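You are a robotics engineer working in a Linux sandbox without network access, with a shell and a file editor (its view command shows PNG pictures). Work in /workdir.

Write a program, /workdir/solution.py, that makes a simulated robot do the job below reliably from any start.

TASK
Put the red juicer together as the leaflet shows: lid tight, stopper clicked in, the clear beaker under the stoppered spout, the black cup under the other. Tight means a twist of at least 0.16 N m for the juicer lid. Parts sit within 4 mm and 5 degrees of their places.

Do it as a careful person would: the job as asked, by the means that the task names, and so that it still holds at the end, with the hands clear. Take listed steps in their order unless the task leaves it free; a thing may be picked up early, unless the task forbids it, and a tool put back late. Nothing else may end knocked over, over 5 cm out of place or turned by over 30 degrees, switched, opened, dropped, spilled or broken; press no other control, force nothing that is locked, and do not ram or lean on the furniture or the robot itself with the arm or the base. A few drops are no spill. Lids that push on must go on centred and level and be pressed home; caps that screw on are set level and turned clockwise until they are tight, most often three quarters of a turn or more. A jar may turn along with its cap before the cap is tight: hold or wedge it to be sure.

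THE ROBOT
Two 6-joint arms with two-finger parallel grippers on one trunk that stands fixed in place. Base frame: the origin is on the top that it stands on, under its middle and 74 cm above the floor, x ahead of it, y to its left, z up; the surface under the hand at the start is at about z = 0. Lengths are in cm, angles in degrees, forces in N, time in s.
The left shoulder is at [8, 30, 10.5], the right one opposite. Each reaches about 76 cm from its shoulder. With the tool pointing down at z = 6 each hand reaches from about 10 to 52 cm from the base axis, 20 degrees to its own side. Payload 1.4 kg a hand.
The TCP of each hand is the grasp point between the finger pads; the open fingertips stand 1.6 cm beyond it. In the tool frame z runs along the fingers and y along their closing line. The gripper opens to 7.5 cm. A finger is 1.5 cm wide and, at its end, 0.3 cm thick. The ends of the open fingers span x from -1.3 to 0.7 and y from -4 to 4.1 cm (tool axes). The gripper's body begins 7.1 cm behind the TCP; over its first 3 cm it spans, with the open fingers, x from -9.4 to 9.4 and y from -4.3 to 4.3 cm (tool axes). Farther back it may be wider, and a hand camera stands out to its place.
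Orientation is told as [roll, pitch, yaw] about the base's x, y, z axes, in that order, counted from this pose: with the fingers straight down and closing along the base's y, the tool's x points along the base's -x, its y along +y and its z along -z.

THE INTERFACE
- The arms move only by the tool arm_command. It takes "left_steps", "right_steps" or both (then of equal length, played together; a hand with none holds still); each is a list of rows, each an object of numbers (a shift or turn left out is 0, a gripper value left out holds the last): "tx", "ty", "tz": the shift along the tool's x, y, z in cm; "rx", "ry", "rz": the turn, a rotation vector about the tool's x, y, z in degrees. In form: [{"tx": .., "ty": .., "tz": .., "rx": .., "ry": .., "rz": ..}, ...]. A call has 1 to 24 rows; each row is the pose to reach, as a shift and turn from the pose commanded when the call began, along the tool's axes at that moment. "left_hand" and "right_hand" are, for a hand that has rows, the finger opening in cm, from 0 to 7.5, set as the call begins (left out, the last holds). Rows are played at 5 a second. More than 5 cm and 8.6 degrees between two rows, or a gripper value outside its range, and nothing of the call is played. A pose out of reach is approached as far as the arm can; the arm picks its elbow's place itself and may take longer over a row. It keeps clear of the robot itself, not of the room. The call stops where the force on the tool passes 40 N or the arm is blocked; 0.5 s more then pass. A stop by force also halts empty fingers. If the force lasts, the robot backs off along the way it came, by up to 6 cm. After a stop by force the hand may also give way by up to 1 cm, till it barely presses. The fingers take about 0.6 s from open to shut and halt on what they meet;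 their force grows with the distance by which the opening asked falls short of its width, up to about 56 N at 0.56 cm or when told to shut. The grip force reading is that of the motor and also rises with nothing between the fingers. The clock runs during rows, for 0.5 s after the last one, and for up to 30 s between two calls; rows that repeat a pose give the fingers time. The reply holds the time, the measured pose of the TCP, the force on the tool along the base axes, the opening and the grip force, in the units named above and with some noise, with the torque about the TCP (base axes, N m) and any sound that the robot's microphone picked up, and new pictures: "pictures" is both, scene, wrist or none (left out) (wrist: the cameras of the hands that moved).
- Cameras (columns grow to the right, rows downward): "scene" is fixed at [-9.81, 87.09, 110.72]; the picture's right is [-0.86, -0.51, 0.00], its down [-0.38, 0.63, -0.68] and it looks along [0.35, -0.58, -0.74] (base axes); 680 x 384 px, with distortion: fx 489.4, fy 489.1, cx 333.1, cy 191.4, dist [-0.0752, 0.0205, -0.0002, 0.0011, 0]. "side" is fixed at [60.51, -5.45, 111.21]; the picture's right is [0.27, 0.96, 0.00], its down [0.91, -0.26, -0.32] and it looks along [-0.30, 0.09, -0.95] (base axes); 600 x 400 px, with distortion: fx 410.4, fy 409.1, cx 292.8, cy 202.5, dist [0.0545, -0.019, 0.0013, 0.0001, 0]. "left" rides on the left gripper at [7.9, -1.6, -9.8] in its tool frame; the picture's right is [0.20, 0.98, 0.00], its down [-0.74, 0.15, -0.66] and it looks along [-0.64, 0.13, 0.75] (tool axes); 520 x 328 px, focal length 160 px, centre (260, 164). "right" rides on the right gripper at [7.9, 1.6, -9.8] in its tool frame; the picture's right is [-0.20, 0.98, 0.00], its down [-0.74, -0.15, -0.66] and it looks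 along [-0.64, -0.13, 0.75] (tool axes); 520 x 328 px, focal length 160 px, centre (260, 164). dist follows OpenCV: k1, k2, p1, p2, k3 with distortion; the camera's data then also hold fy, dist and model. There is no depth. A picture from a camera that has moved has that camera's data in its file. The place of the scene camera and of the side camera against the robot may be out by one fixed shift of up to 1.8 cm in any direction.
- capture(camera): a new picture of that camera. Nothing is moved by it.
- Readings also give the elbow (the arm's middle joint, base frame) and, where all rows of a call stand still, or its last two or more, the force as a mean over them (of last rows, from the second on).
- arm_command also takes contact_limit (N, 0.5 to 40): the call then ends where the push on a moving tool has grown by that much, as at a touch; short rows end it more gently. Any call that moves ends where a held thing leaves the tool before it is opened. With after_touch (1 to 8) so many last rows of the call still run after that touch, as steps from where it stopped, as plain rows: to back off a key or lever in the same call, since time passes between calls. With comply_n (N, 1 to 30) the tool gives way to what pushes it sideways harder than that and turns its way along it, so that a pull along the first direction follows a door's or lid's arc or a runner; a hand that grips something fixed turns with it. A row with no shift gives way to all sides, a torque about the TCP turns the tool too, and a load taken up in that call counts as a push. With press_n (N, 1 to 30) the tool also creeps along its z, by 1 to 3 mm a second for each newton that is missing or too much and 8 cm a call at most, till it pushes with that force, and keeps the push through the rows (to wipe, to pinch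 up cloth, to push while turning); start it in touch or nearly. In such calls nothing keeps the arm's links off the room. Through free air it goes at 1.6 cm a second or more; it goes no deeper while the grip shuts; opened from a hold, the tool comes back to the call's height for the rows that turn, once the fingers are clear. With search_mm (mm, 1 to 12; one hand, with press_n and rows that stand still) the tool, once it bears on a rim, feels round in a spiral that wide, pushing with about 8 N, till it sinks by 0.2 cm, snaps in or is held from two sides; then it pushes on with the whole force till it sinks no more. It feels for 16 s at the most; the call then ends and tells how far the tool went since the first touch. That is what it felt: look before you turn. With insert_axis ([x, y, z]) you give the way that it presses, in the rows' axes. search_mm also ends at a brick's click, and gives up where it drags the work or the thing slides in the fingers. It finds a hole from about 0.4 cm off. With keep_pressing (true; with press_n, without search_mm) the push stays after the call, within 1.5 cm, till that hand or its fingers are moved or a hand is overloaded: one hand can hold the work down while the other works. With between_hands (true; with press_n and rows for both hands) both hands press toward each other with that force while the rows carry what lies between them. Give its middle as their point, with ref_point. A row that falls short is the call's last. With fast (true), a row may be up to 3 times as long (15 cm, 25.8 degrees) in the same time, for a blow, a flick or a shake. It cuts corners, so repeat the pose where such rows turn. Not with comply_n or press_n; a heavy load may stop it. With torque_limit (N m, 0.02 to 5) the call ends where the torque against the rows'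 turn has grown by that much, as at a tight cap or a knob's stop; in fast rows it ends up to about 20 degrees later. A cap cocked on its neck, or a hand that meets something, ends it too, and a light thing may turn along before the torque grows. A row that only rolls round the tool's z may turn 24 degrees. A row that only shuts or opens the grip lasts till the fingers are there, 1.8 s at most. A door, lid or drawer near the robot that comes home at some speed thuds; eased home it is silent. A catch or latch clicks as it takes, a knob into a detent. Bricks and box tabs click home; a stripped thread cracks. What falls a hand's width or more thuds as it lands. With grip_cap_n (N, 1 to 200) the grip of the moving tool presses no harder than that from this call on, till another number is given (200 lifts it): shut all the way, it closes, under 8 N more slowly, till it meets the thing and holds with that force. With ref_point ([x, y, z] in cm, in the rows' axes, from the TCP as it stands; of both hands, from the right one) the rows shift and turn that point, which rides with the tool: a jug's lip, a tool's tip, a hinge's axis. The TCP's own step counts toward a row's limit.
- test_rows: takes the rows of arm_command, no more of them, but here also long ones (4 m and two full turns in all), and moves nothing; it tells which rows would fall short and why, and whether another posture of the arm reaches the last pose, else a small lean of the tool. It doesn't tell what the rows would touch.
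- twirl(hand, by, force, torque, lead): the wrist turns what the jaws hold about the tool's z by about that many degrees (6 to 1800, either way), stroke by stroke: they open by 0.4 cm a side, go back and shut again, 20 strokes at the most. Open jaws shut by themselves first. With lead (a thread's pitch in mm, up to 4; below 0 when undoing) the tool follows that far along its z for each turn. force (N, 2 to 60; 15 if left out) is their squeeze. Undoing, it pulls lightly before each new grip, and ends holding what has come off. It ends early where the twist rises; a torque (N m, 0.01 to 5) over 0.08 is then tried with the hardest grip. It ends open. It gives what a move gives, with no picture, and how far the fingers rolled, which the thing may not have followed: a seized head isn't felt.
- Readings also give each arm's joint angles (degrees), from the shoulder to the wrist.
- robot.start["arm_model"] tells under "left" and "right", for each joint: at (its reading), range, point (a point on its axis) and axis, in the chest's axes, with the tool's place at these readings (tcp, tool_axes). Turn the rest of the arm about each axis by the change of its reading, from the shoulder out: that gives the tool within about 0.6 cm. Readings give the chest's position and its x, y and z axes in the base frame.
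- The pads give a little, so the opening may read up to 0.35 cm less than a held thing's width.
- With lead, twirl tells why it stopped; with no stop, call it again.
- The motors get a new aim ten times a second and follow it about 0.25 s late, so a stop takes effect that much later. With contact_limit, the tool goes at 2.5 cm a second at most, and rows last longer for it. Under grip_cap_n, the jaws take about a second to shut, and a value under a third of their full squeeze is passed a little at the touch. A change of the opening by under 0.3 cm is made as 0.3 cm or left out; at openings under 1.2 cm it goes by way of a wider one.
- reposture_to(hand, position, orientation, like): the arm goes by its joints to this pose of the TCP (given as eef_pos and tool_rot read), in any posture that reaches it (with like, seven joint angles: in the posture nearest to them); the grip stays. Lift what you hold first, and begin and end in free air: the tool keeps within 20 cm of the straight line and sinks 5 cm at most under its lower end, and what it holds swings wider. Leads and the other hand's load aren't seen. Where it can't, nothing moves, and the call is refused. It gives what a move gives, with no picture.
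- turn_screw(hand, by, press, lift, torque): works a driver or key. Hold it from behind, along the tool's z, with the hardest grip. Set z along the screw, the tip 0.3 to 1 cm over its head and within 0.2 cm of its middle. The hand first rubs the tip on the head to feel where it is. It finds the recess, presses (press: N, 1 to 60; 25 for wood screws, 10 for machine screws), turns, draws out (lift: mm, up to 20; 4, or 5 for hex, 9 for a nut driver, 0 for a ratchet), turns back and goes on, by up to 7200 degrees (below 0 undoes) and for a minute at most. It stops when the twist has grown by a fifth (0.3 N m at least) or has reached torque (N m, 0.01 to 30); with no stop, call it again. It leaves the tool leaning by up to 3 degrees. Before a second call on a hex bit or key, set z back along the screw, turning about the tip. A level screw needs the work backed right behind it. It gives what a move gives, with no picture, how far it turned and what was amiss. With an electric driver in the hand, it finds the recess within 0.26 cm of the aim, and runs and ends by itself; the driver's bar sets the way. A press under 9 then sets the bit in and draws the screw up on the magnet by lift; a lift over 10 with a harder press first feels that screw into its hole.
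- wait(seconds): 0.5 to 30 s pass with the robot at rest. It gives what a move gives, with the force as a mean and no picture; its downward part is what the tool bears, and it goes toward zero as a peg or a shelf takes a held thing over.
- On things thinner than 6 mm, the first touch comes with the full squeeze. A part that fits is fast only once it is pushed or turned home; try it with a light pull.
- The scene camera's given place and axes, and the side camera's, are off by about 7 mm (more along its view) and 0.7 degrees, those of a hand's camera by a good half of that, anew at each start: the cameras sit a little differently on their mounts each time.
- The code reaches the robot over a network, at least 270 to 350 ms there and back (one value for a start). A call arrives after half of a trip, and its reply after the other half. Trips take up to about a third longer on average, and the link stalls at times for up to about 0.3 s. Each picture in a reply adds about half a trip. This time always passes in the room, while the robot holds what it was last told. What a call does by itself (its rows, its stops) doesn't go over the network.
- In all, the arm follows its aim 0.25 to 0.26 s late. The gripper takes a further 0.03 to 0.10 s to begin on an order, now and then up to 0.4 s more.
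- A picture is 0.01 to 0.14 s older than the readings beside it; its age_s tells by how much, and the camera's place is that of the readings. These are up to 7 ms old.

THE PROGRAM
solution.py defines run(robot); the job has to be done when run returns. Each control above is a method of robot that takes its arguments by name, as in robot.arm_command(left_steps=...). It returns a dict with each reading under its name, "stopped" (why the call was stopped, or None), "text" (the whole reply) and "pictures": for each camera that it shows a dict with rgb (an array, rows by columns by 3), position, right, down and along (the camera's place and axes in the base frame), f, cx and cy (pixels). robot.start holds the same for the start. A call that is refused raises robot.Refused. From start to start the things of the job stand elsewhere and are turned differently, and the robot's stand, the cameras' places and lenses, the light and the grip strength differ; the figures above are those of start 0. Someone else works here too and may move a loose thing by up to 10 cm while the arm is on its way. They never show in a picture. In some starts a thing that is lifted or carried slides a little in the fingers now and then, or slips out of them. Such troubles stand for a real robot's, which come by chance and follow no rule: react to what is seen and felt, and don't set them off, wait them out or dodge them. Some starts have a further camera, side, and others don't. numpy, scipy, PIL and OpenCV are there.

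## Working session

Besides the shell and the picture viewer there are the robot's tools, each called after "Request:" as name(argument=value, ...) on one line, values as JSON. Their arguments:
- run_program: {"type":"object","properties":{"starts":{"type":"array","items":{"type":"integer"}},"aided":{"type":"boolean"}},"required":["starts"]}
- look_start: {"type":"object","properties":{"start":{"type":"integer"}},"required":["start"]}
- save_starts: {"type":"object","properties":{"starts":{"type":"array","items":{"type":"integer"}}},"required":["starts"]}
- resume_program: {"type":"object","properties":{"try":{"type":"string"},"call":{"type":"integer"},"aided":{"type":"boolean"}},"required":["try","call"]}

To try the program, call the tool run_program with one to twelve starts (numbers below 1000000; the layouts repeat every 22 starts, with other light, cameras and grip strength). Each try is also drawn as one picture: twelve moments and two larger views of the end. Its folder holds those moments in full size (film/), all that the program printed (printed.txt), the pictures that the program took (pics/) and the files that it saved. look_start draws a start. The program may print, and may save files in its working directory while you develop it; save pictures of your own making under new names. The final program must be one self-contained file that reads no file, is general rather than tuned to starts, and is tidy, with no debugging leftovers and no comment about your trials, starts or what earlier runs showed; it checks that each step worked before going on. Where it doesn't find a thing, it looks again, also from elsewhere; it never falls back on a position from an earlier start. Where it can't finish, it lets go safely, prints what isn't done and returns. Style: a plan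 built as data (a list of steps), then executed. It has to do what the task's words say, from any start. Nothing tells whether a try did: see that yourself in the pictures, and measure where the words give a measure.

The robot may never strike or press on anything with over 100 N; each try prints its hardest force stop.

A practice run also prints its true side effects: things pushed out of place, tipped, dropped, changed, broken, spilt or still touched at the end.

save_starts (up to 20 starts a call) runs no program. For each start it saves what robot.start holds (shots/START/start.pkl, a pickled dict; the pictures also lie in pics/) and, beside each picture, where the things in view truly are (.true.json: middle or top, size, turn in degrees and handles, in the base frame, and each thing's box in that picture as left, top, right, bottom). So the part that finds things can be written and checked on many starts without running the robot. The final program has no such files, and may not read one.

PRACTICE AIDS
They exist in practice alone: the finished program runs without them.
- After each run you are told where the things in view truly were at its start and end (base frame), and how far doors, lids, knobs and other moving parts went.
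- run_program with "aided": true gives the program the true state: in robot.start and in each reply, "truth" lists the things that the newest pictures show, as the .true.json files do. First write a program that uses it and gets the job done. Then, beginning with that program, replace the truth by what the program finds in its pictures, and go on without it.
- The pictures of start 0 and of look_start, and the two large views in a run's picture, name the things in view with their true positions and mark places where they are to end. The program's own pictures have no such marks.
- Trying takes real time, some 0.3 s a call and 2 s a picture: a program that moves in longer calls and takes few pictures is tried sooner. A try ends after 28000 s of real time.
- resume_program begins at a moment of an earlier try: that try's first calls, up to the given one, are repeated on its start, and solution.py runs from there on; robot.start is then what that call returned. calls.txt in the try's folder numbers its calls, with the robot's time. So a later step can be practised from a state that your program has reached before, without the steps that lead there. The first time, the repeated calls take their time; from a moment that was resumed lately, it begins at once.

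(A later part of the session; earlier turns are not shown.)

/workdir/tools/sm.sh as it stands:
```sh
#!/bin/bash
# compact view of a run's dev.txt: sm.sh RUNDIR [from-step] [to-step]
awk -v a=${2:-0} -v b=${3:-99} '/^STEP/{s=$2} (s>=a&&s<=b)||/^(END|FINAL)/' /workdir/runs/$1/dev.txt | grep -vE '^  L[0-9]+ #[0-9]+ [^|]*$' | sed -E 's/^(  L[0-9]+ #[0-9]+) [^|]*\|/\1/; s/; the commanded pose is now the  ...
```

Request:
run_program(starts=[0,1,3,4,6,9,11,12], aided=true)

```text
start 0: the program ran to its end; ended at 214 s after 77 calls; force stops 0; side effects: none; picture: runs/021_start0/film.png
truly, at the start (base frame, cm): juicer base middle [49.1, -4.4, 9.0], turned -102.0 degrees; juicer drum middle [42.3, 27.1, 3.8], turned -81.0 degrees; wiper frame middle [21.8, 31.4, 2.5], turned -93.0 degrees; juicer strainer middle [45.9, 9.5, 3.2], turned 85.0 degrees; auger middle [10.8, 0.5, 3.7], turned -179.0 degrees; hopper middle [21.3, -35.5, 2.6], turned 32.0 degrees; pusher middle [34.9, -2.7, 4.5], turned 76.0 degrees; juice beaker middle [25.5, 9.4, 5.3], turned 44.0 degrees; pulp cup middle [47.8, -39.8, 5.3], turned -130.0 degrees; juicer lid middle [52.0, -22.8, 3.8], turned 178.0 degrees; spout stopper middle [32.1, -26.6, 1.3], turned 60.0 degrees; leaflet middle [61.9, 29.0, 13.3], turned -90.0 degrees; beet shot bottle middle [37.0, -51.5, 4.1], turned -121.0 degrees; berry shot bottle middle [45.5, -52.0, 4.1], turned -80.0 degrees; carrot shot bottle middle [28.5, -51.0, 4.1], turned -84.0 degrees; melon shot bottle middle [43.0, -59.2, 4.1], turned -113.0 degrees
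truly, at the end (base frame, cm): juicer base middle [49.1, -4.4, 9.0], turned -102.0 degrees; juicer drum middle [38.4, 30.2, 3.8], turned -92.0 degrees; wiper frame middle [21.8, 31.4, 2.5], turned -93.0 degrees; juicer strainer middle [45.9, 9.5, 3.2], turned 85.0 degrees; auger middle [10.8, 0.5, 3.7], turned -179.0 degrees; hopper middle [21.3, -35.5, 2.6], turned 32.0 degrees; pusher middle [34.9, -2.7, 4.5], turned 76.0 degrees; juice beaker middle [25.5, 9.4, 5.3], turned 44.0 degrees; pulp cup middle [47.8, -39.8, 5.3], turned -130.0 degrees; juicer lid middle [52.0, -22.8, 3.8], turned 178.0 degrees; spout stopper middle [32.1, -26.6, 1.3], turned 60.0 degrees; carrot shot bottle middle [28.5, -51.0, 4.1], turned -84.0 degrees; ginger shot bottle middle [26.0, -58.5, 4.1], turned -125.0 degrees; beet shot bottle middle [37.0, -51.5, 4.1], turned -121.0 degrees; coconut shot bottle middle [34.0, -59.0, 4.1], turned -117.0 degrees; kale shot bottle middle [26.0, -67.0, 4.1], turned -88.0 degrees
GAVE UP at 2 set the drum on the base

start 1: the program ran to its end; ended at 1351 s after 691 calls; force stops 0; side effects: juicer beaker is still touched; picture: runs/021_start1/film.png
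truly, at the start (base frame, cm): juicer base middle [37.2, 3.6, 9.0], turned 34.0 degrees; juicer drum middle [43.3, 32.7, 3.8], turned -87.0 degrees; wiper frame middle [20.9, 35.2, 2.5], turned 166.0 degrees; juicer strainer middle [20.2, 4.1, 3.2], turned 50.0 degrees; auger middle [28.6, 21.3, 3.7], turned -33.0 degrees; hopper middle [23.2, -22.7, 2.6], turned -22.0 degrees; pusher middle [21.6, -6.2, 4.5], turned 7.0 degrees; juice beaker middle [17.3, 18.1, 5.3], turned -75.0 degrees; pulp cup middle [38.8, -32.9, 5.3], turned -71.0 degrees; juicer lid middle [46.1, -18.0, 3.8], turned 20.0 degrees; spout stopper middle [43.4, -41.4, 1.3], turned -41.0 degrees; beet shot bottle middle [37.0, -46.5, 4.1], turned -121.0 degrees; berry shot bottle middle [45.5, -47.0, 4.1], turned -80.0 degrees; leaflet middle [61.9, 34.0, 13.3], turned -90.0 degrees; carrot shot bottle middle [28.5, -46.0, 4.1], turned -84.0 degrees; melon shot bottle middle [43.0, -54.2, 4.1], turned -113.0 degrees
truly, at the end (base frame, cm): juicer base middle [37.2, 3.6, 9.0], turned 33.0 degrees; juicer drum middle [37.3, 3.2, 16.3], turned 35.0 degrees; wiper frame middle [38.2, 2.4, 15.6], turned 35.0 degrees; juicer strainer middle [38.2, 2.4, 16.3], turned 58.0 degrees; auger middle [38.1, 2.4, 16.8], turned -26.0 degrees; hopper middle [38.1, 2.4, 26.9], turned -5.0 degrees; pusher middle [38.2, 2.4, 25.8], turned 10.0 degrees; juice beaker middle [28.1, -8.9, 5.6], turned -35.0 degrees; pulp cup middle [33.0, -23.9, 5.3], turned -13.0 degrees; juicer lid middle [38.2, 2.4, 22.5], turned 123.0 degrees; spout stopper middle [30.6, -2.8, 16.2], turned 81.0 degrees; orange slice middle [25.2, 72.9, 1.7], turned -90.0 degrees; carrot shot bottle middle [28.5, -46.0, 4.1], turned -84.0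 degrees; pineapple ring middle [33.6, 72.9, 1.7], turned 111.0 degrees; kiwi slice middle [16.8, 72.9, 1.7], turned 178.0 degrees; beet shot bottle middle [37.0, -46.5, 4.1], turned -121.0 degrees
GAVE UP at 11 stand the beaker under the stoppered spout

start 3: the program ran to its end; ended at 1227 s after 690 calls; force stops 0; side effects: none; picture: runs/021_start3/film.png
truly, at the start (base frame, cm): juicer base middle [39.0, 24.1, 9.0], turned 179.0 degrees; juicer drum middle [42.2, 50.3, 3.8], turned -88.0 degrees; wiper frame middle [25.2, 69.8, 2.5], turned 169.0 degrees; juicer strainer middle [24.6, 47.1, 3.2], turned 107.0 degrees; auger middle [22.9, 22.3, 3.7], turned 48.0 degrees; hopper middle [37.5, 5.7, 2.6], turned -129.0 degrees; pusher middle [18.4, 7.7, 4.5], turned -158.0 degrees; juice beaker middle [12.9, 48.8, 5.3], turned -94.0 degrees; pulp cup middle [42.7, -8.6, 5.3], turned 112.0 degrees; juicer lid middle [56.3, 13.3, 3.8], turned -180.0 degrees; spout stopper middle [25.1, -4.2, 1.3], turned -30.0 degrees; beet shot bottle middle [37.0, -26.5, 4.1], turned -121.0 degrees; melon shot bottle middle [43.0, -34.2, 4.1], turned -113.0 degrees; berry shot bottle middle [45.5, -27.0, 4.1], turned -80.0 degrees; coconut shot bottle middle [34.0, -34.0, 4.1], turned -117.0 degrees; carrot shot bottle middle [28.5, -26.0, 4.1], turned -84.0 degrees
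truly, at the end (base frame, cm): juicer base middle [34.6, 28.5, 9.0], turned 93.0 degrees; juicer drum middle [35.0, 28.3, 16.3], turned 93.0 degrees; wiper frame middle [36.3, 28.6, 15.6], turned 93.0 degrees; juicer strainer middle [36.2, 28.5, 16.3], turned -4.0 degrees; auger middle [36.0, 28.6, 16.8], turned -19.0 degrees; hopper middle [36.1, 28.6, 26.9], turned -81.0 degrees; pusher middle [36.2, 28.7, 25.8], turned -57.0 degrees; juice beaker middle [37.2, 17.4, 5.3], turned 61.0 degrees; pulp cup middle [42.7, -8.6, 5.3], turned 112.0 degrees; juicer lid middle [36.1, 28.6, 22.5], turned -77.0 degrees; spout stopper middle [36.6, 19.4, 16.2], turned -57.0 degrees; carrot shot bottle middle [28.5, -26.0, 4.1], turned -84.0 degrees; beet shot bottle middle [37.0, -26.5, 4.1], turned -121.0 degrees; berry shot bottle middle [45.5, -27.0, 4.1], turned -80.0 degrees; coconut shot bottle middle [34.0, -34.0, 4.1], turned -117.0 degrees; ginger shot bottle middle [26.0, -33.5, 4.1], turned -125.0 degrees
GAVE UP at 11 stand the beaker under the stoppered spout

start 4: the program ran to its end; ended at 768 s after 409 calls; force stops 0; side effects: none; picture: runs/021_start4/film.png
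truly, at the start (base frame, cm): juicer base middle [50.0, -1.0, 9.0], turned 176.0 degrees; juicer drum middle [40.6, 24.7, 3.8], turned -94.0 degrees; wiper frame middle [22.3, 38.7, 2.5], turned 115.0 degrees; juicer strainer middle [30.5, 6.3, 3.2], turned -63.0 degrees; auger middle [28.8, -8.1, 3.7], turned 76.0 degrees; hopper middle [24.4, -24.6, 2.6], turned -83.0 degrees; pusher middle [11.1, -0.1, 4.5], turned -7.0 degrees; juice beaker middle [20.9, 21.2, 5.3], turned 115.0 degrees; pulp cup middle [36.6, -37.5, 5.3], turned -178.0 degrees; juicer lid middle [51.6, -22.2, 3.8], turned -40.0 degrees; spout stopper middle [16.9, -2.1, 1.3], turned -95.0 degrees; beet shot bottle middle [37.0, -46.5, 4.1], turned -121.0 degrees; berry shot bottle middle [45.5, -47.0, 4.1], turned -80.0 degrees; carrot shot bottle middle [28.5, -46.0, 4.1], turned -84.0 degrees; leaflet middle [61.9, 34.0, 13.3], turned -90.0 degrees; melon shot bottle middle [43.0, -54.2, 4.1], turned -113.0 degrees
truly, at the end (base frame, cm): juicer base middle [49.6, 2.0, 9.0], turned 101.0 degrees; juicer drum middle [50.1, 1.8, 16.3], turned 102.0 degrees; wiper frame middle [51.3, 2.3, 15.6], turned 103.0 degrees; juicer strainer middle [51.2, 2.3, 16.3], turned -78.0 degrees; auger middle [51.0, 2.2, 16.8], turned 42.0 degrees; hopper middle [24.4, -24.6, 2.6], turned -83.0 degrees; pusher middle [11.1, -0.1, 4.5], turned -7.0 degrees; juice beaker middle [20.9, 21.2, 5.3], turned 115.0 degrees; pulp cup middle [36.6, -37.5, 5.3], turned -178.0 degrees; juicer lid middle [51.6, -22.2, 3.8], turned -40.0 degrees; spout stopper middle [16.9, -2.1, 1.3], turned -95.0 degrees; orange slice middle [25.2, 72.9, 1.7], turned -90.0 degrees; pineapple ring middle [33.6, 72.9, 1.7], turned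 111.0 degrees; kiwi slice middle [16.8, 72.9, 1.7], turned 178.0 degrees; pineapple ring middle [8.4, 72.9, 1.7], turned 44.0 degrees; pineapple ring middle [25.2, 81.3, 1.7], turned -23.0 degrees
GAVE UP at 5 put the auger in

start 6: the program ran to its end; ended at 1305 s after 705 calls; force stops 0; side effects: none; picture: runs/021_start6/film.png
truly, at the start (base frame, cm): juicer base middle [43.2, -0.2, 9.0], turned -10.0 degrees; juicer drum middle [40.6, 25.9, 3.8], turned -90.0 degrees; wiper frame middle [22.6, 29.7, 2.5], turned -128.0 degrees; juicer strainer middle [28.5, 1.9, 3.2], turned -91.0 degrees; auger middle [27.8, -9.1, 3.7], turned -116.0 degrees; hopper middle [28.6, -23.4, 2.6], turned -104.0 degrees; pusher middle [14.5, 6.5, 4.5], turned -27.0 degrees; juice beaker middle [26.2, 14.6, 5.3], turned -118.0 degrees; pulp cup middle [41.0, -41.2, 5.3], turned 83.0 degrees; juicer lid middle [53.5, -24.3, 3.8], turned -145.0 degrees; spout stopper middle [14.0, -13.5, 1.3], turned 111.0 degrees; leaflet middle [61.9, 24.0, 13.3], turned -90.0 degrees; beet shot bottle middle [37.0, -56.5, 4.1], turned -121.0 degrees; berry shot bottle middle [45.5, -57.0, 4.1], turned -80.0 degrees; carrot shot bottle middle [28.5, -56.0, 4.1], turned -84.0 degrees; pineapple ring middle [33.6, 62.9, 1.7], turned 111.0 degrees
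truly, at the end (base frame, cm): juicer base middle [43.2, -0.2, 9.0], turned -10.0 degrees; juicer drum middle [43.0, -0.5, 16.3], turned -9.0 degrees; wiper frame middle [43.1, -1.6, 15.6], turned 172.0 degrees; juicer strainer middle [43.2, -1.6, 16.3], turned -84.0 degrees; auger middle [42.9, -1.6, 16.8], turned -73.0 degrees; hopper middle [43.1, -1.6, 27.2], turned -135.0 degrees; pusher middle [43.1, -1.6, 26.1], turned -97.0 degrees; juice beaker middle [32.9, 0.8, 5.3], turned -125.0 degrees; pulp cup middle [41.0, -41.2, 5.3], turned 83.0 degrees; juicer lid middle [43.1, -1.6, 22.8], turned 168.0 degrees; spout stopper middle [34.0, -0.1, 16.2], turned -160.0 degrees; orange slice middle [25.2, 62.9, 1.7], turned -90.0 degrees; kiwi slice middle [16.8, 62.9, 1.7], turned 178.0 degrees; pineapple ring middle [33.6, 62.9, 1.7], turned 111.0 degrees; pineapple ring middle [8.4, 62.9, 1.7], turned 44.0 degrees; pineapple ring middle [25.2, 71.3, 1.7], turned -23.0 degrees
GAVE UP at 11 stand the beaker under the stoppered spout

start 9: the program ran to its end; ended at 1241 s after 697 calls; force stops 0; side effects: none; picture: runs/021_start9/film.png
truly, at the start (base frame, cm): juicer base middle [40.7, 22.2, 9.0], turned -93.0 degrees; juicer drum middle [42.0, 46.8, 3.8], turned -93.0 degrees; wiper frame middle [13.3, 48.4, 2.5], turned 145.0 degrees; juicer strainer middle [26.6, 17.9, 3.2], turned -93.0 degrees; auger middle [15.2, 12.2, 3.7], turned -6.0 degrees; hopper middle [14.2, -4.7, 2.6], turned -49.0 degrees; pusher middle [31.0, -1.5, 4.5], turned -144.0 degrees; juice beaker middle [24.1, 31.6, 5.3], turned -83.0 degrees; pulp cup middle [24.1, -18.5, 5.3], turned -9.0 degrees; juicer lid middle [53.4, 0.3, 3.8], turned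 178.0 degrees; spout stopper middle [26.4, 7.2, 1.3], turned -10.0 degrees; beet shot bottle middle [37.0, -36.5, 4.1], turned -121.0 degrees; berry shot bottle middle [45.5, -37.0, 4.1], turned -80.0 degrees; carrot shot bottle middle [28.5, -36.0, 4.1], turned -84.0 degrees; melon shot bottle middle [43.0, -44.2, 4.1], turned -113.0 degrees; coconut shot bottle middle [34.0, -44.0, 4.1], turned -117.0 degrees
truly, at the end (base frame, cm): juicer base middle [40.7, 22.2, 9.0], turned -93.0 degrees; juicer drum middle [40.3, 22.4, 16.3], turned -92.0 degrees; wiper frame middle [39.1, 22.3, 15.6], turned 88.0 degrees; juicer strainer middle [39.1, 22.3, 16.3], turned -136.0 degrees; auger middle [39.3, 22.3, 16.8], turned 85.0 degrees; hopper middle [39.2, 22.2, 26.9], turned 33.0 degrees; pusher middle [39.3, 22.3, 25.8], turned -63.0 degrees; juice beaker middle [40.4, 33.3, 5.3], turned -127.0 degrees; pulp cup middle [24.1, -18.5, 5.3], turned -9.0 degrees; juicer lid middle [39.2, 22.2, 22.5], turned -86.0 degrees; spout stopper middle [39.4, 31.4, 16.2], turned -68.0 degrees; kale shot bottle middle [26.0, -52.0, 4.1], turned -88.0 degrees; ginger shot bottle middle [26.0, -43.5, 4.1], turned -125.0 degrees; coconut shot bottle middle [34.0, -44.0, 4.1], turned -117.0 degrees; carrot shot bottle middle [28.5, -36.0, 4.1], turned -84.0 degrees; beet shot bottle middle [37.0, -36.5, 4.1], turned -121.0 degrees
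GAVE UP at 11 stand the beaker under the stoppered spout

start 11: the program ran to its end; ended at 1732 s after 987 calls; force stops 0; side effects: juicer pulp is still touched; picture: runs/021_start11/film.png
truly, at the start (base frame, cm): juicer base middle [41.4, 34.0, 9.0], turned -90.0 degrees; juicer drum middle [35.6, 63.8, 3.8], turned 164.0 degrees; wiper frame middle [8.5, 51.9, 2.5], turned 15.0 degrees; juicer strainer middle [21.7, 28.4, 3.2], turned -166.0 degrees; auger middle [26.8, 15.8, 3.7], turned 0.0 degrees; hopper middle [34.1, -4.7, 2.6], turned 90.0 degrees; pusher middle [36.2, 46.2, 4.5], turned -62.0 degrees; juice beaker middle [27.4, 43.2, 5.3], turned 94.0 degrees; pulp cup middle [47.2, -3.0, 5.3], turned 56.0 degrees; juicer lid middle [43.2, 14.3, 3.8], turned 138.0 degrees; spout stopper middle [11.4, 17.4, 1.3], turned 178.0 degrees; melon shot bottle middle [43.0, -24.2, 4.1], turned -113.0 degrees; coconut shot bottle middle [34.0, -24.0, 4.1], turned -117.0 degrees; beet shot bottle middle [37.0, -16.5, 4.1], turned -121.0 degrees; berry shot bottle middle [45.5, -17.0, 4.1], turned -80.0 degrees; kale shot bottle middle [26.0, -32.0, 4.1], turned -88.0 degrees
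truly, at the end (base frame, cm): juicer base middle [41.4, 34.0, 9.0], turned -90.0 degrees; juicer drum middle [41.1, 34.1, 16.3], turned -89.0 degrees; wiper frame middle [40.0, 34.0, 15.6], turned -88.0 degrees; juicer strainer middle [40.0, 33.9, 16.3], turned -106.0 degrees; auger middle [40.0, 34.0, 16.8], turned -29.0 degrees; hopper middle [40.0, 33.9, 26.9], turned 146.0 degrees; pusher middle [40.0, 33.9, 25.8], turned 2.0 degrees; juice beaker middle [39.4, 44.8, 5.3], turned -61.0 degrees; pulp cup middle [40.7, 23.4, 6.6], turned 37.0 degrees; juicer lid middle [40.0, 33.9, 22.5], turned -131.0 degrees; spout stopper middle [39.8, 43.1, 16.2], turned 99.0 degrees; kale shot bottle middle [26.0, -32.0, 4.1], turned -88.0 degrees; week rack middle [41.0, -42.0, 1.5], turned -90.0 degrees; ginger shot bottle middle [26.0, -23.5, 4.1], turned -125.0 degrees; coconut shot bottle middle [34.0, -24.0, 4.1], turned -117.0 degrees; melon shot bottle middle [43.0, -24.2, 4.1], turned -113.0 degrees
GAVE UP at 12 stand the cup under the other spout

start 12: the program ran to its end; ended at 1107 s after 596 calls; force stops 0; side effects: none; picture: runs/021_start12/film.png
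truly, at the start (base frame, cm): juicer base middle [38.7, 14.6, 9.0], turned -83.0 degrees; juicer drum middle [40.5, 42.4, 3.8], turned -99.0 degrees; wiper frame middle [18.8, 52.2, 2.5], turned 108.0 degrees; juicer strainer middle [16.8, 19.1, 3.2], turned -31.0 degrees; auger middle [15.2, 5.9, 3.7], turned -152.0 degrees; hopper middle [26.2, -18.1, 2.6], turned -103.0 degrees; pusher middle [27.6, -3.6, 4.5], turned 8.0 degrees; juice beaker middle [24.6, 35.9, 5.3], turned -133.0 degrees; pulp cup middle [42.7, -24.6, 5.3], turned -92.0 degrees; juicer lid middle [52.7, -6.0, 3.8], turned 37.0 degrees; spout stopper middle [15.6, -21.8, 1.3], turned 100.0 degrees; beet shot bottle middle [37.0, -36.5, 4.1], turned -121.0 degrees; berry shot bottle middle [45.5, -37.0, 4.1], turned -80.0 degrees; carrot shot bottle middle [28.5, -36.0, 4.1], turned -84.0 degrees; melon shot bottle middle [43.0, -44.2, 4.1], turned -113.0 degrees; coconut shot bottle middle [34.0, -44.0, 4.1], turned -117.0 degrees
truly, at the end (base frame, cm): juicer base middle [38.7, 14.6, 9.0], turned -83.0 degrees; juicer drum middle [38.4, 14.9, 16.3], turned -84.0 degrees; wiper frame middle [37.3, 14.4, 15.6], turned 96.0 degrees; juicer strainer middle [37.3, 14.4, 16.3], turned -68.0 degrees; auger middle [37.3, 14.4, 16.8], turned -149.0 degrees; hopper middle [37.3, 14.5, 26.9], turned -76.0 degrees; pusher middle [37.3, 14.5, 25.8], turned 5.0 degrees; juice beaker middle [37.0, 25.2, 5.3], turned 76.0 degrees; pulp cup middle [42.7, -24.6, 5.3], turned -92.0 degrees; juicer lid middle [37.3, 14.5, 22.5], turned 143.0 degrees; spout stopper middle [36.3, 23.7, 16.2], turned -129.0 degrees; kale shot bottle middle [26.0, -52.0, 4.1], turned -88.0 degrees; ginger shot bottle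 middle [26.0, -43.5, 4.1], turned -125.0 degrees; coconut shot bottle middle [34.0, -44.0, 4.1], turned -117.0 degrees; carrot shot bottle middle [28.5, -36.0, 4.1], turned -84.0 degrees; beet shot bottle middle [37.0, -36.5, 4.1], turned -121.0 degrees
GAVE UP at 11 stand the beaker under the stoppered spout
```

```bash
cd /workdir; for s in 0 4; do echo == $s; tools/sm.sh 021_start$s | tail -70; done
```

```text
== 0
STEP 0 survey call 0 sim0 real0 cpu1
STEP 1 turn_base call 24 sim68 real137 cpu23
  best_turn 0 base (47 -4) -102 cpu30
STEP 2 fit drum call 24 sim68 real155 cpu30
 transfer #26 drum left tilt60 from (41 27 0) to base
  squeeze #35 drum 0.47
  L5 #38 dru true(-29.0 -13.2 2.6) y18 t1 err(0.0 0.0 0.2) y-0 t1
Could not set the drum on the base: the left hand has no free way.
 let_go #38
Could not let go: the left hand has no free way.
 let_go #40
Could not let go: the left hand has no free way.
  L6 #44 dru true(-28.8 -14.3 6.4) y19 t4 err(0.1 -0.2 0.8) y-0 t4
  L7 #44 dru true(-28.8 -14.3 6.4) y19 t4 err(0.0 -0.2 0.8) y-0 t4
 transfer #44 drum left tilt60 from (39 27 7) to base
Could not set the drum on the base: the left hand has no free way.
 let_go #44
Could not let go: the left hand has no free way.
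 let_go #46
Could not let go: the left hand has no free way.
  L8 #50 dru true(-28.8 -15.1 10.4) y19 t7 err(0.1 -0.4 1.4) y0 t8
  L9 #50 dru true(-28.8 -15.1 10.4) y19 t7 err(0.0 -0.4 1.4) y0 t8
 transfer #50 drum left tilt60 from (38 27 12) to base
Could not set the drum on the base: the left hand has no free way.
 let_go #50
Could not let go: the left hand has no free way.
 let_go #52
Could not let go: the left hand has no free way.
  L10 #56 dru true(-28.9 -15.9 15.0) y20 t10 err(-0.0 -0.5 2.0) y-0 t10
  L11 #56 dru true(-28.9 -15.9 15.0) y20 t10 err(-0.0 -0.5 2.0) y-0 t10
 transfer #56 drum left tilt60 from (37 28 17) to base
  NOTE #57 heard thud
  L12 #58 dru true(-31.2 -17.3 0.0) y10 t0 err(12.9 -5.2 27.0) y-13 t8
  locate #58 drum
Could not set the drum on the base: the drum is not to be found standing on the table.
 let_go #58
  lower #69 h-1.17 floor-1.2 off (0.02 0.08) F (-1 -1 0)
Could not let go: the drum was not felt to bear on anything.
 let_go #69
  locate #71 drum
  find #75 drum True (36.8 30.1)
FINAL !!dru(-31.2 -17.3 -12.5)y10 t0 !!wip(-29.3 -32.7 -13.1)y9 t0 !!str(-12.9 -4.6 -13.1)y0 t0 !!aug(3.2 -37.1 -13.1)y0 t0 !!lid(17.4 8.1 -19.0)y0 t0
END GAVE UP at 2 set the drum on the base call 77 sim210 real356 cpu74 MB434
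== 4
   find_key #252 h1.24
  lower #254 h0.69 floor-1.2 off (0.48 -0.32) F (3 -2 8)
  NOTE #255 left hand OOR row 1 (row 1: joint 4 at its end (1 is at the shoulder); short by 0.6 cm and 1.0 degrees)
  NOTE #256 left hand OOR row 1 (row 1: joint 4 at its end (1 is at the shoulder); short by 1.8 cm and 3.0 degrees)
  NOTE #257 left hand OOR row 1 (row 1: joint 4 at its end (1 is at the shoulder); short by 1.9 cm and 2.0 degrees)
  NOTE #258 left hand OOR row 1 (row 1: joint 4 at its end (1 is at the shoulder); short by 2.0 cm and 2.0 degrees)
  NOTE #259 left hand OOR row 1 (row 1: joint 4 at its end (1 is at the shoulder); short by 2.0 cm and 2.0 degrees)
  NOTE #260 left hand OOR row 1 (row 1: the arm can't take that pose from this posture; short by 2.0 cm and 3.0 degrees)
  NOTE #261 left hand OOR row 1 (row 1: the arm can't take that pose from this posture; short by 1.9 cm and 3.0 degrees)
  NOTE #262 left hand OOR row 1 (row 1: the arm can't take that pose from this posture; short by 1.9 cm and 3.0 degrees)
  NOTE #263 left hand OOR row 1 (row 1: the arm can't take that pose from this posture; short by 2.0 cm and 3.0 degrees)
  NOTE #264 left hand OOR row 1 (row 1: the arm can't take that pose from this posture; short by 2.0 cm and 3.0 degrees)
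  NOTE #265 left hand OOR row 1 (row 1: the arm can't take that pose from this posture; short by 1.8 cm and 3.0 degrees)
  NOTE #266 left hand OOR row 1 (row 1: the arm can't take that pose from this posture; short by 1.8 cm and 3.0 degrees)
  NOTE #267 left hand OOR row 1 (row 1: the arm can't take that pose from this posture; short by 1.8 cm and 3.0 degrees)
  NOTE #268 left hand OOR row 1 (row 1: the arm can't take that pose from this posture; short by 1.6 cm and 3.0 degrees)
   find_key #268 h0.98
  NOTE #269 left hand OOR row 1 (row 1: the arm can't take that pose from this posture; short by 1.6 cm and 3.0 degrees)
  lower #269 h0.98 floor-1.2 off (1.24 -1.14) F (-8 2 3)
  NOTE #270 left hand OOR row 1 (row 1: the arm can't take that pose from this posture; short by 1.8 cm and 3.0 degrees)
  NOTE #271 left hand OOR row 1 (row 1: the arm can't take that pose from this posture; short by 1.9 cm and 3.0 degrees)
  NOTE #272 left hand OOR row 1 (row 1: the arm can't take that pose from this posture; short by 1.9 cm and 3.0 degrees)
  NOTE #273 left hand OOR row 1 (row 1: the arm can't take that pose from this posture; short by 1.9 cm and 3.0 degrees)
  NOTE #274 left hand OOR row 1 (row 1: the arm can't take that pose from this posture; short by 2.0 cm and 3.0 degrees)
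  NOTE #275 left hand OOR row 1 (row 1: the arm can't take that pose from this posture; short by 1.9 cm and 3.0 degrees)
  NOTE #276 left hand OOR row 1 (row 1: the arm can't take that pose from this posture; short by 2.0 cm and 3.0 degrees)
  NOTE #277 left hand OOR row 1 (row 1: the arm can't take that pose from this posture; short by 1.8 cm and 2.0 degrees)
  NOTE #278 left hand OOR row 1 (row 1: the arm can't take that pose from this posture; short by 2.0 cm and 2.0 degrees)
  NOTE #279 left hand OOR row 1 (row 1: the arm can't take that pose from this posture; short by 2.0 cm and 2.0 degrees)
  NOTE #280 left hand OOR row 1 (row 1: the arm can't take that pose from this posture; short by 2.1 cm and 2.0 degrees)
  NOTE #281 left hand OOR row 1 (row 1: the arm can't take that pose from this posture; short by 2.1 cm and 2.0 degrees)
  NOTE #282 left hand OOR row 1 (row 1: the arm can't take that pose from this posture; short by 1.2 cm and 2.0 degrees)
   find_key #283 h0.88
  lower #284 h-1.89 floor-1.2 off (-0.59 -0.09) F (4 -1 7)
Could not put the auger in: the auger was not felt to bear on anything.
 let_go #284
  NOTE #286 left hand OOR row 3 (row 3: joint 4 at its end (1 is at the shoulder); short by 1.5 cm and 0.0 degrees)
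  NOTE #288 left hand OOR row 3 (row 3: joint 4 at its end (1 is at the shoulder); short by 2.1 cm and 1.0 degrees)
  inspected #294 aug true(-0.1 0.0 13.1) t0 err(0.1 0.1 0.9) t1
 transfer #296 auger left tilt65 from (50 2 14) to drum
  squeeze #303 auger 2.0
  L49 #307 aug true(-0.2 -0.2 19.7) t2 err(0.1 0.0 1.2) t1
  L50 #309 aug true(1.4 0.4 20.8) t11 err(-1.5 -0.2 1.1) t1
  lower #321 h2.47 floor-1.2 off (0.19 -0.17) F (2 -1 0)
  feel #323 5.0 [('the left tool went since the first touch', [-0.19, 0.37, -0.25])]
  lower #325 h2.08 floor-1.2 off (0.82 0.05) F (0 1 8)
  L51 #328 aug true(1.4 -0.5 14.0) t14 err(-1.4 -0.5 1.3) t1
   aim_again #331 h1.84
  lower #333 h1.52 floor-1.2 off (0.01 -0.07) F (2 1 3)
   find_key #341 h1.19
  lower #342 h1.22 floor-1.2 off (0.10 -0.13) F (1 -1 3)
  NOTE #355 left hand OOR row 2 (row 2: joint 4 at its end (1 is at the shoulder); short by 1.0 cm and 2.0 degrees)
  STOP #356 stopped in row 2 (left hand): the held thing left the tool
  NOTE #356 left hand OOR row 1 (row 1: joint 4 at its end (1 is at the shoulder); short by 1.6 cm and 2.0 degrees)
Could not put the auger in: the left hand lost the auger.
 let_go #356
  NOTE #358 left hand OOR row 2 (row 2: joint 4 at its end (1 is at the shoulder); short by 2.0 cm and 0.0 degrees)
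  NOTE #360 left hand OOR row 3 (row 3: joint 4 at its end (1 is at the shoulder); short by 1.2 cm and 1.0 degrees)
  inspected #364 aug true(-0.1 0.0 13.1) t0 err(-0.3 -0.4 1.9) t3
 transfer #368 auger left tilt70 from (50 1 15) to drum
Could not put the auger in: the fingers did not close on the auger.
 let_go #378
 transfer #384 auger right tilt70 from (50 1 15) to drum
  locate #387 base
  find #391 base False 
  find #397 base True (50.5 1.6)
Could not put the auger in: the fingers did not close on the auger.
 let_go #405
FINAL dru0.12 wip0.30 str0.20 aug0.07 !!lid(-24.1 4.1 -19.0)y0 t0 !!hop(-21.3 31.2 -24.5)y0 t0 !!pus(5.3 39.6 -21.5)y0 t0 !!sto(11.4 34.3 -14.9)y0 t0 
END GAVE UP at 5 put the auger in call 409 sim766 real1375 cpu81 MB324
```

```bash
cd /workdir && tools/sm.sh 021_start12
```

```text
STEP 0 survey call 0 sim0 real0 cpu1
STEP 1 turn_base call 24 sim70 real129 cpu22
  best_turn 0 base (37 15) -82 cpu26
STEP 2 fit drum call 24 sim70 real140 cpu26
 transfer #26 drum left tilt40 from (39 43 -0) to base
  squeeze #35 drum 0.36
  L5 #38 dru true(-27.1 5.9 2.8) y-11 t1 err(-0.0 0.1 0.3) y0 t1
  L6 #40 dru true(-0.4 -0.4 19.3) y1 t1 err(-0.1 0.1 0.2) y-1 t1
  lower #52 h0.07 floor-1.2 off (0.08 -0.04) F (-1 3 7)
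   = dru true(0.1 -0.0 12.5) y1 t0 err(-0.1 0.1 0.0) y-1 t0
STEP 3 fit wiper call 56 sim148 real232 cpu30
 transfer #58 wiper left tilt40 from (18 52 0) to drum
  squeeze #65 wiper 0.32
  L12 #67 wip true(-39.6 -13.6 2.4) y13 t1 err(-0.3 0.5 0.2) y-1 t1
  L13 #70 wip true(0.0 -0.2 21.3) y1 t0 err(-0.1 0.1 0.1) y-0 t0
  lower #82 h0.88 floor0.8 off (-0.00 -0.07) F (-2 1 -2)
  inspected #86 wip true(0.2 -0.0 13.1) y1 t0 err(-0.1 -0.0 0.0) y-1 t0
   = wip true(0.2 -0.0 13.1) y1 t0 err(-0.1 -0.0 0.0) y-1 t0
STEP 4 fit strainer call 86 sim198 real301 cpu34
 transfer #88 strainer left tilt40 from (17 19 -0) to drum
  squeeze #97 strainer 0.23
  L19 #99 str true(-7.0 -19.6 2.8) t0 err(-0.1 0.0 0.1) t0
  L20 #101 str true(-0.1 -0.1 20.9) t1 err(0.0 0.0 0.2) t1
  lower #112 h0.28 floor0.2 off (0.06 0.09) F (1 -1 0)
  inspected #116 str true(0.1 0.0 13.1) t0 err(-0.0 0.0 0.0) t0
   = str true(0.1 0.0 13.1) t0 err(-0.0 0.0 0.0) t0
STEP 5 fit auger call 116 sim246 real366 cpu39
 transfer #118 auger left tilt55 from (15 6 -0) to drum
  squeeze #127 auger 2.06
  L26 #129 aug true(5.3 -23.1 2.4) t1 err(-0.1 -0.1 0.1) t1
  L27 #131 aug true(-0.3 0.1 20.7) t2 err(0.1 0.0 0.4) t1
  lower #143 h1.50 floor-1.2 off (0.36 -0.42) F (-1 1 3)
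   find_key #149 h1.03
  lower #151 h0.57 floor-1.2 off (0.26 0.09) F (-1 1 4)
  STOP #164 stopped in row 3 (left hand): the held thing left the tool
Could not put the auger in: the left hand lost the auger.
 let_go #164
  NOTE #166 left hand OOR row 2 (row 2: joint 4 at its end (1 is at the shoulder); short by 1.0 cm and 0.0 degrees)
  inspected #167 aug true(-0.1 0.0 13.1) t0 err(0.2 -0.0 0.1) t0
   = aug true(-0.1 0.0 13.1) t0 err(0.2 -0.0 0.1) t0
STEP 6 fit lid call 167 sim328 real517 cpu43
 transfer #169 lid left tilt50 from (53 -6 -0) to drum
  squeeze #178 lid 5.69
  L33 #181 lid true(22.1 12.8 3.0) t0 err(0.0 -0.1 0.2) t1
  L34 #183 lid true(-0.0 -0.6 21.8) t1 err(-0.1 0.1 0.2) t1
  lower #191 h-0.09 floor-1.2 off (0.27 0.11) F (-1 -1 2)
   = lid true(0.1 0.0 19.1) t0 err(-0.0 0.1 -0.1) t0
STEP 7 tighten_lid call 195 sim376 real579 cpu47
  stroke #195 left tilt60 -90.0
  squeeze #204 lid 5.67
  squeeze #209 lid 5.59
  squeeze #215 lid 5.71
  squeeze #221 lid 5.59
  STOP #222 stopped in row 9 (left hand): the torque grew by the amount asked
  wind_up #224 0.5
STEP 8 fit hopper call 228 sim446 real687 cpu50
 transfer #230 hopper left tilt55 from (26 -18 -0) to lid
  squeeze #239 hopper 0.29
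  L43 #242 hop true(30.6 -15.0 2.9) t1 err(0.6 0.6 0.2) t1
  L44 #244 hop true(-0.5 -0.3 27.3) t2 err(0.3 0.0 0.2) t1
  lower #249 h-0.06 floor-1.2 off (-0.01 -0.01) F (-2 -0 0)
   = hop true(-0.1 0.0 24.3) t0 err(0.2 0.1 -0.1) t0
STEP 9 fit pusher call 253 sim489 real745 cpu54
 transfer #255 pusher left tilt60 from (28 -3 -0) to lid
  squeeze #264 pusher 2.48
  L50 #266 pus true(16.3 -11.9 2.5) t1 err(0.4 0.4 0.0) t1
  L51 #268 pus true(-0.2 -0.2 30.5) t1 err(0.1 0.1 0.1) t1
  lower #279 h-0.06 floor-1.2 off (0.15 -0.06) F (-2 1 1)
   = pus true(-0.1 0.0 21.3) t0 err(0.1 0.0 -0.1) t0
STEP 10 click_stopper call 283 sim540 real816 cpu59
 transfer #285 stopper left tilt50 from (16 -22 0) to drum
  fingers #296 200.0 2.02
  squeeze #296 stopper 2.02
  L58 #298 sto true(33.3 -26.0 2.4) t2 err(1.0 0.3 0.0) t1
Could not click the stopper in: the left hand has no free way.
 let_go #298
  lower #312 h-0.28 floor-1.2 off (0.06 -0.12) F (-1 -1 4)
 transfer #318 stopper left tilt50 from (22 -8 -0) to drum
  fingers #325 200.0 2.04
  squeeze #325 stopper 2.04
  L64 #327 sto true(20.6 -18.3 2.4) t1 err(0.6 0.4 0.1) t1
Could not click the stopper in: the left hand has no free way.
 let_go #327
  lower #336 h-0.08 floor-1.2 off (0.06 -0.02) F (-3 3 8)
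 transfer #342 stopper left tilt50 from (22 10 -0) to drum
  fingers #351 200.0 2.02
  squeeze #351 stopper 2.02
  L70 #353 sto true(3.1 -16.1 2.9) t0 err(0.1 0.1 -0.0) t0
  L71 #356 sto true(-9.2 -0.1 17.6) t0 err(0.1 -0.2 0.1) t1
  lower #362 h-0.01 floor-1.2 off (-0.01 -0.03) F (-1 4 8)
  pinch #366 left dip22 heading60
  fingers #375 15 5.46
  NOTE #376 heard snap
  fingers #376 45 5.31
STEP 11 fit beaker call 379 sim722 real1083 cpu87
 transfer #381 beaker left tilt50 from (25 36 0) to base
  squeeze #387 beaker 0.59
  L80 #389 bea true(-22.9 -10.0 2.6) t1 err(0.2 -0.3 0.2) t2
  L81 #391 bea true(-14.0 0.3 0.4) t1 err(0.2 0.1 0.2) t1
  lower #396 h0.09 floor-1.2 off (0.79 0.04) F (-1 0 3)
 transfer #402 beaker left tilt50 from (37 26 0) to base
  squeeze #411 beaker 0.61
  L87 #414 bea true(-10.6 1.5 0.4) t3 err(-0.0 -0.5 0.4) t1
  L88 #416 bea true(-13.9 -0.1 0.9) t1 err(0.2 0.2 0.2) t1
  lower #420 h0.04 floor-1.2 off (1.04 -0.07) F (-1 0 5)
 transfer #426 beaker left tilt50 from (37 26 -0) to base
  squeeze #435 beaker 0.55
  L94 #438 bea true(-10.2 1.9 0.6) t3 err(-0.2 -0.8 0.3) t0
  L95 #440 bea true(-14.0 -0.2 0.6) t1 err(0.3 -0.2 0.2) t1
  lower #444 h0.06 floor-1.2 off (0.80 -0.03) F (-1 1 3)
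 transfer #450 beaker left tilt50 from (37 26 -0) to base
  squeeze #457 beaker 0.59
  L101 #460 bea true(-10.7 1.4 0.7) t0 err(-0.2 0.0 0.1) t1
Could not stand the beaker under the stoppered spout: the left hand has no free way.
 let_go #460
Could not let go: the left hand has no free way.
 let_go #463
Could not let go: the left hand has no free way.
  L102 #468 bea true(-10.9 1.6 1.1) t1 err(-0.2 -0.1 0.1) t1
  L103 #468 bea true(-10.9 1.6 1.1) t1 err(-0.2 -0.1 0.1) t1
 transfer #468 beaker left tilt50 from (37 26 1) to base
Could not stand the beaker under the stoppered spout: the left hand has no free way.
 let_go #468
Could not let go: the left hand has no free way.
 let_go #471
Could not let go: the left hand has no free way.
  L104 #476 bea true(-11.1 1.5 1.0) t2 err(-0.1 -0.1 0.3) t2
  L105 #476 bea true(-11.1 1.5 1.0) t2 err(-0.1 -0.1 0.3) t2
 transfer #476 beaker left tilt50 from (37 26 1) to base
Could not stand the beaker under the stoppered spout: the left hand has no free way.
 let_go #476
Could not let go: the left hand has no free way.
 let_go #478
  lower #487 h0.33 floor-1.2 off (0.99 0.09) F (-0 -0 5)
  find #493 beaker True (39.6 36.9)
 transfer #493 beaker left tilt50 from (40 37 0) to base
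  squeeze #502 beaker 0.59
  L111 #504 bea true(-21.7 4.5 2.4) t1 err(-0.2 -0.1 0.2) t2
  L112 #506 bea true(-13.7 -0.0 0.5) t3 err(-0.0 0.0 0.3) t0
  lower #510 h0.04 floor-1.2 off (0.95 -0.01) F (-0 -0 2)
 transfer #516 beaker left tilt50 from (37 26 -0) to base
  squeeze #523 beaker 0.61
  L118 #526 bea true(-11.1 1.4 0.5) t3 err(0.3 -0.5 0.4) t1
  L119 #528 bea true(-14.2 -0.2 0.8) t1 err(0.1 0.4 0.1) t0
  lower #532 h0.08 floor-1.2 off (1.13 -0.11) F (-1 2 2)
 transfer #538 beaker left tilt55 from (37 26 -0) to base
  squeeze #545 beaker 0.61
  L125 #548 bea true(-10.9 1.7 0.6) t3 err(0.3 -0.3 0.3) t0
  L126 #550 bea true(-13.8 -0.2 0.9) t1 err(0.2 0.3 0.1) t1
  lower #556 h0.13 floor-1.2 off (0.97 -0.04) F (-1 1 3)
 transfer #562 beaker left tilt55 from (37 26 0) to base
  locate #564 beaker
  find #568 beaker False 
  find #573 beaker True (37.3 26.0)
  squeeze #580 beaker 0.65
  L137 #583 bea true(-11.5 1.6 0.7) t3 err(0.6 -0.2 0.3) t0
  L138 #585 bea true(-13.6 -0.0 0.9) t1 err(0.1 0.2 0.1) t1
  lower #590 h0.07 floor-1.2 off (0.94 -0.08) F (1 0 2)
Could not stand the beaker under the stoppered spout: the beaker does not sit right.
 let_go #594
FINAL dru0.14 wip0.03 str0.03 aug0.03 lid0.21 hop0.21 pus0.21 sto0.20 !!bea(0.1 1.0 0.0)y0 t0 !!cup(28.6 0.6 0.0)y0 t0
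END GAVE UP at 11 stand the beaker under the stoppered spout call 596 sim1104 real1647 cpu153 MB335
```

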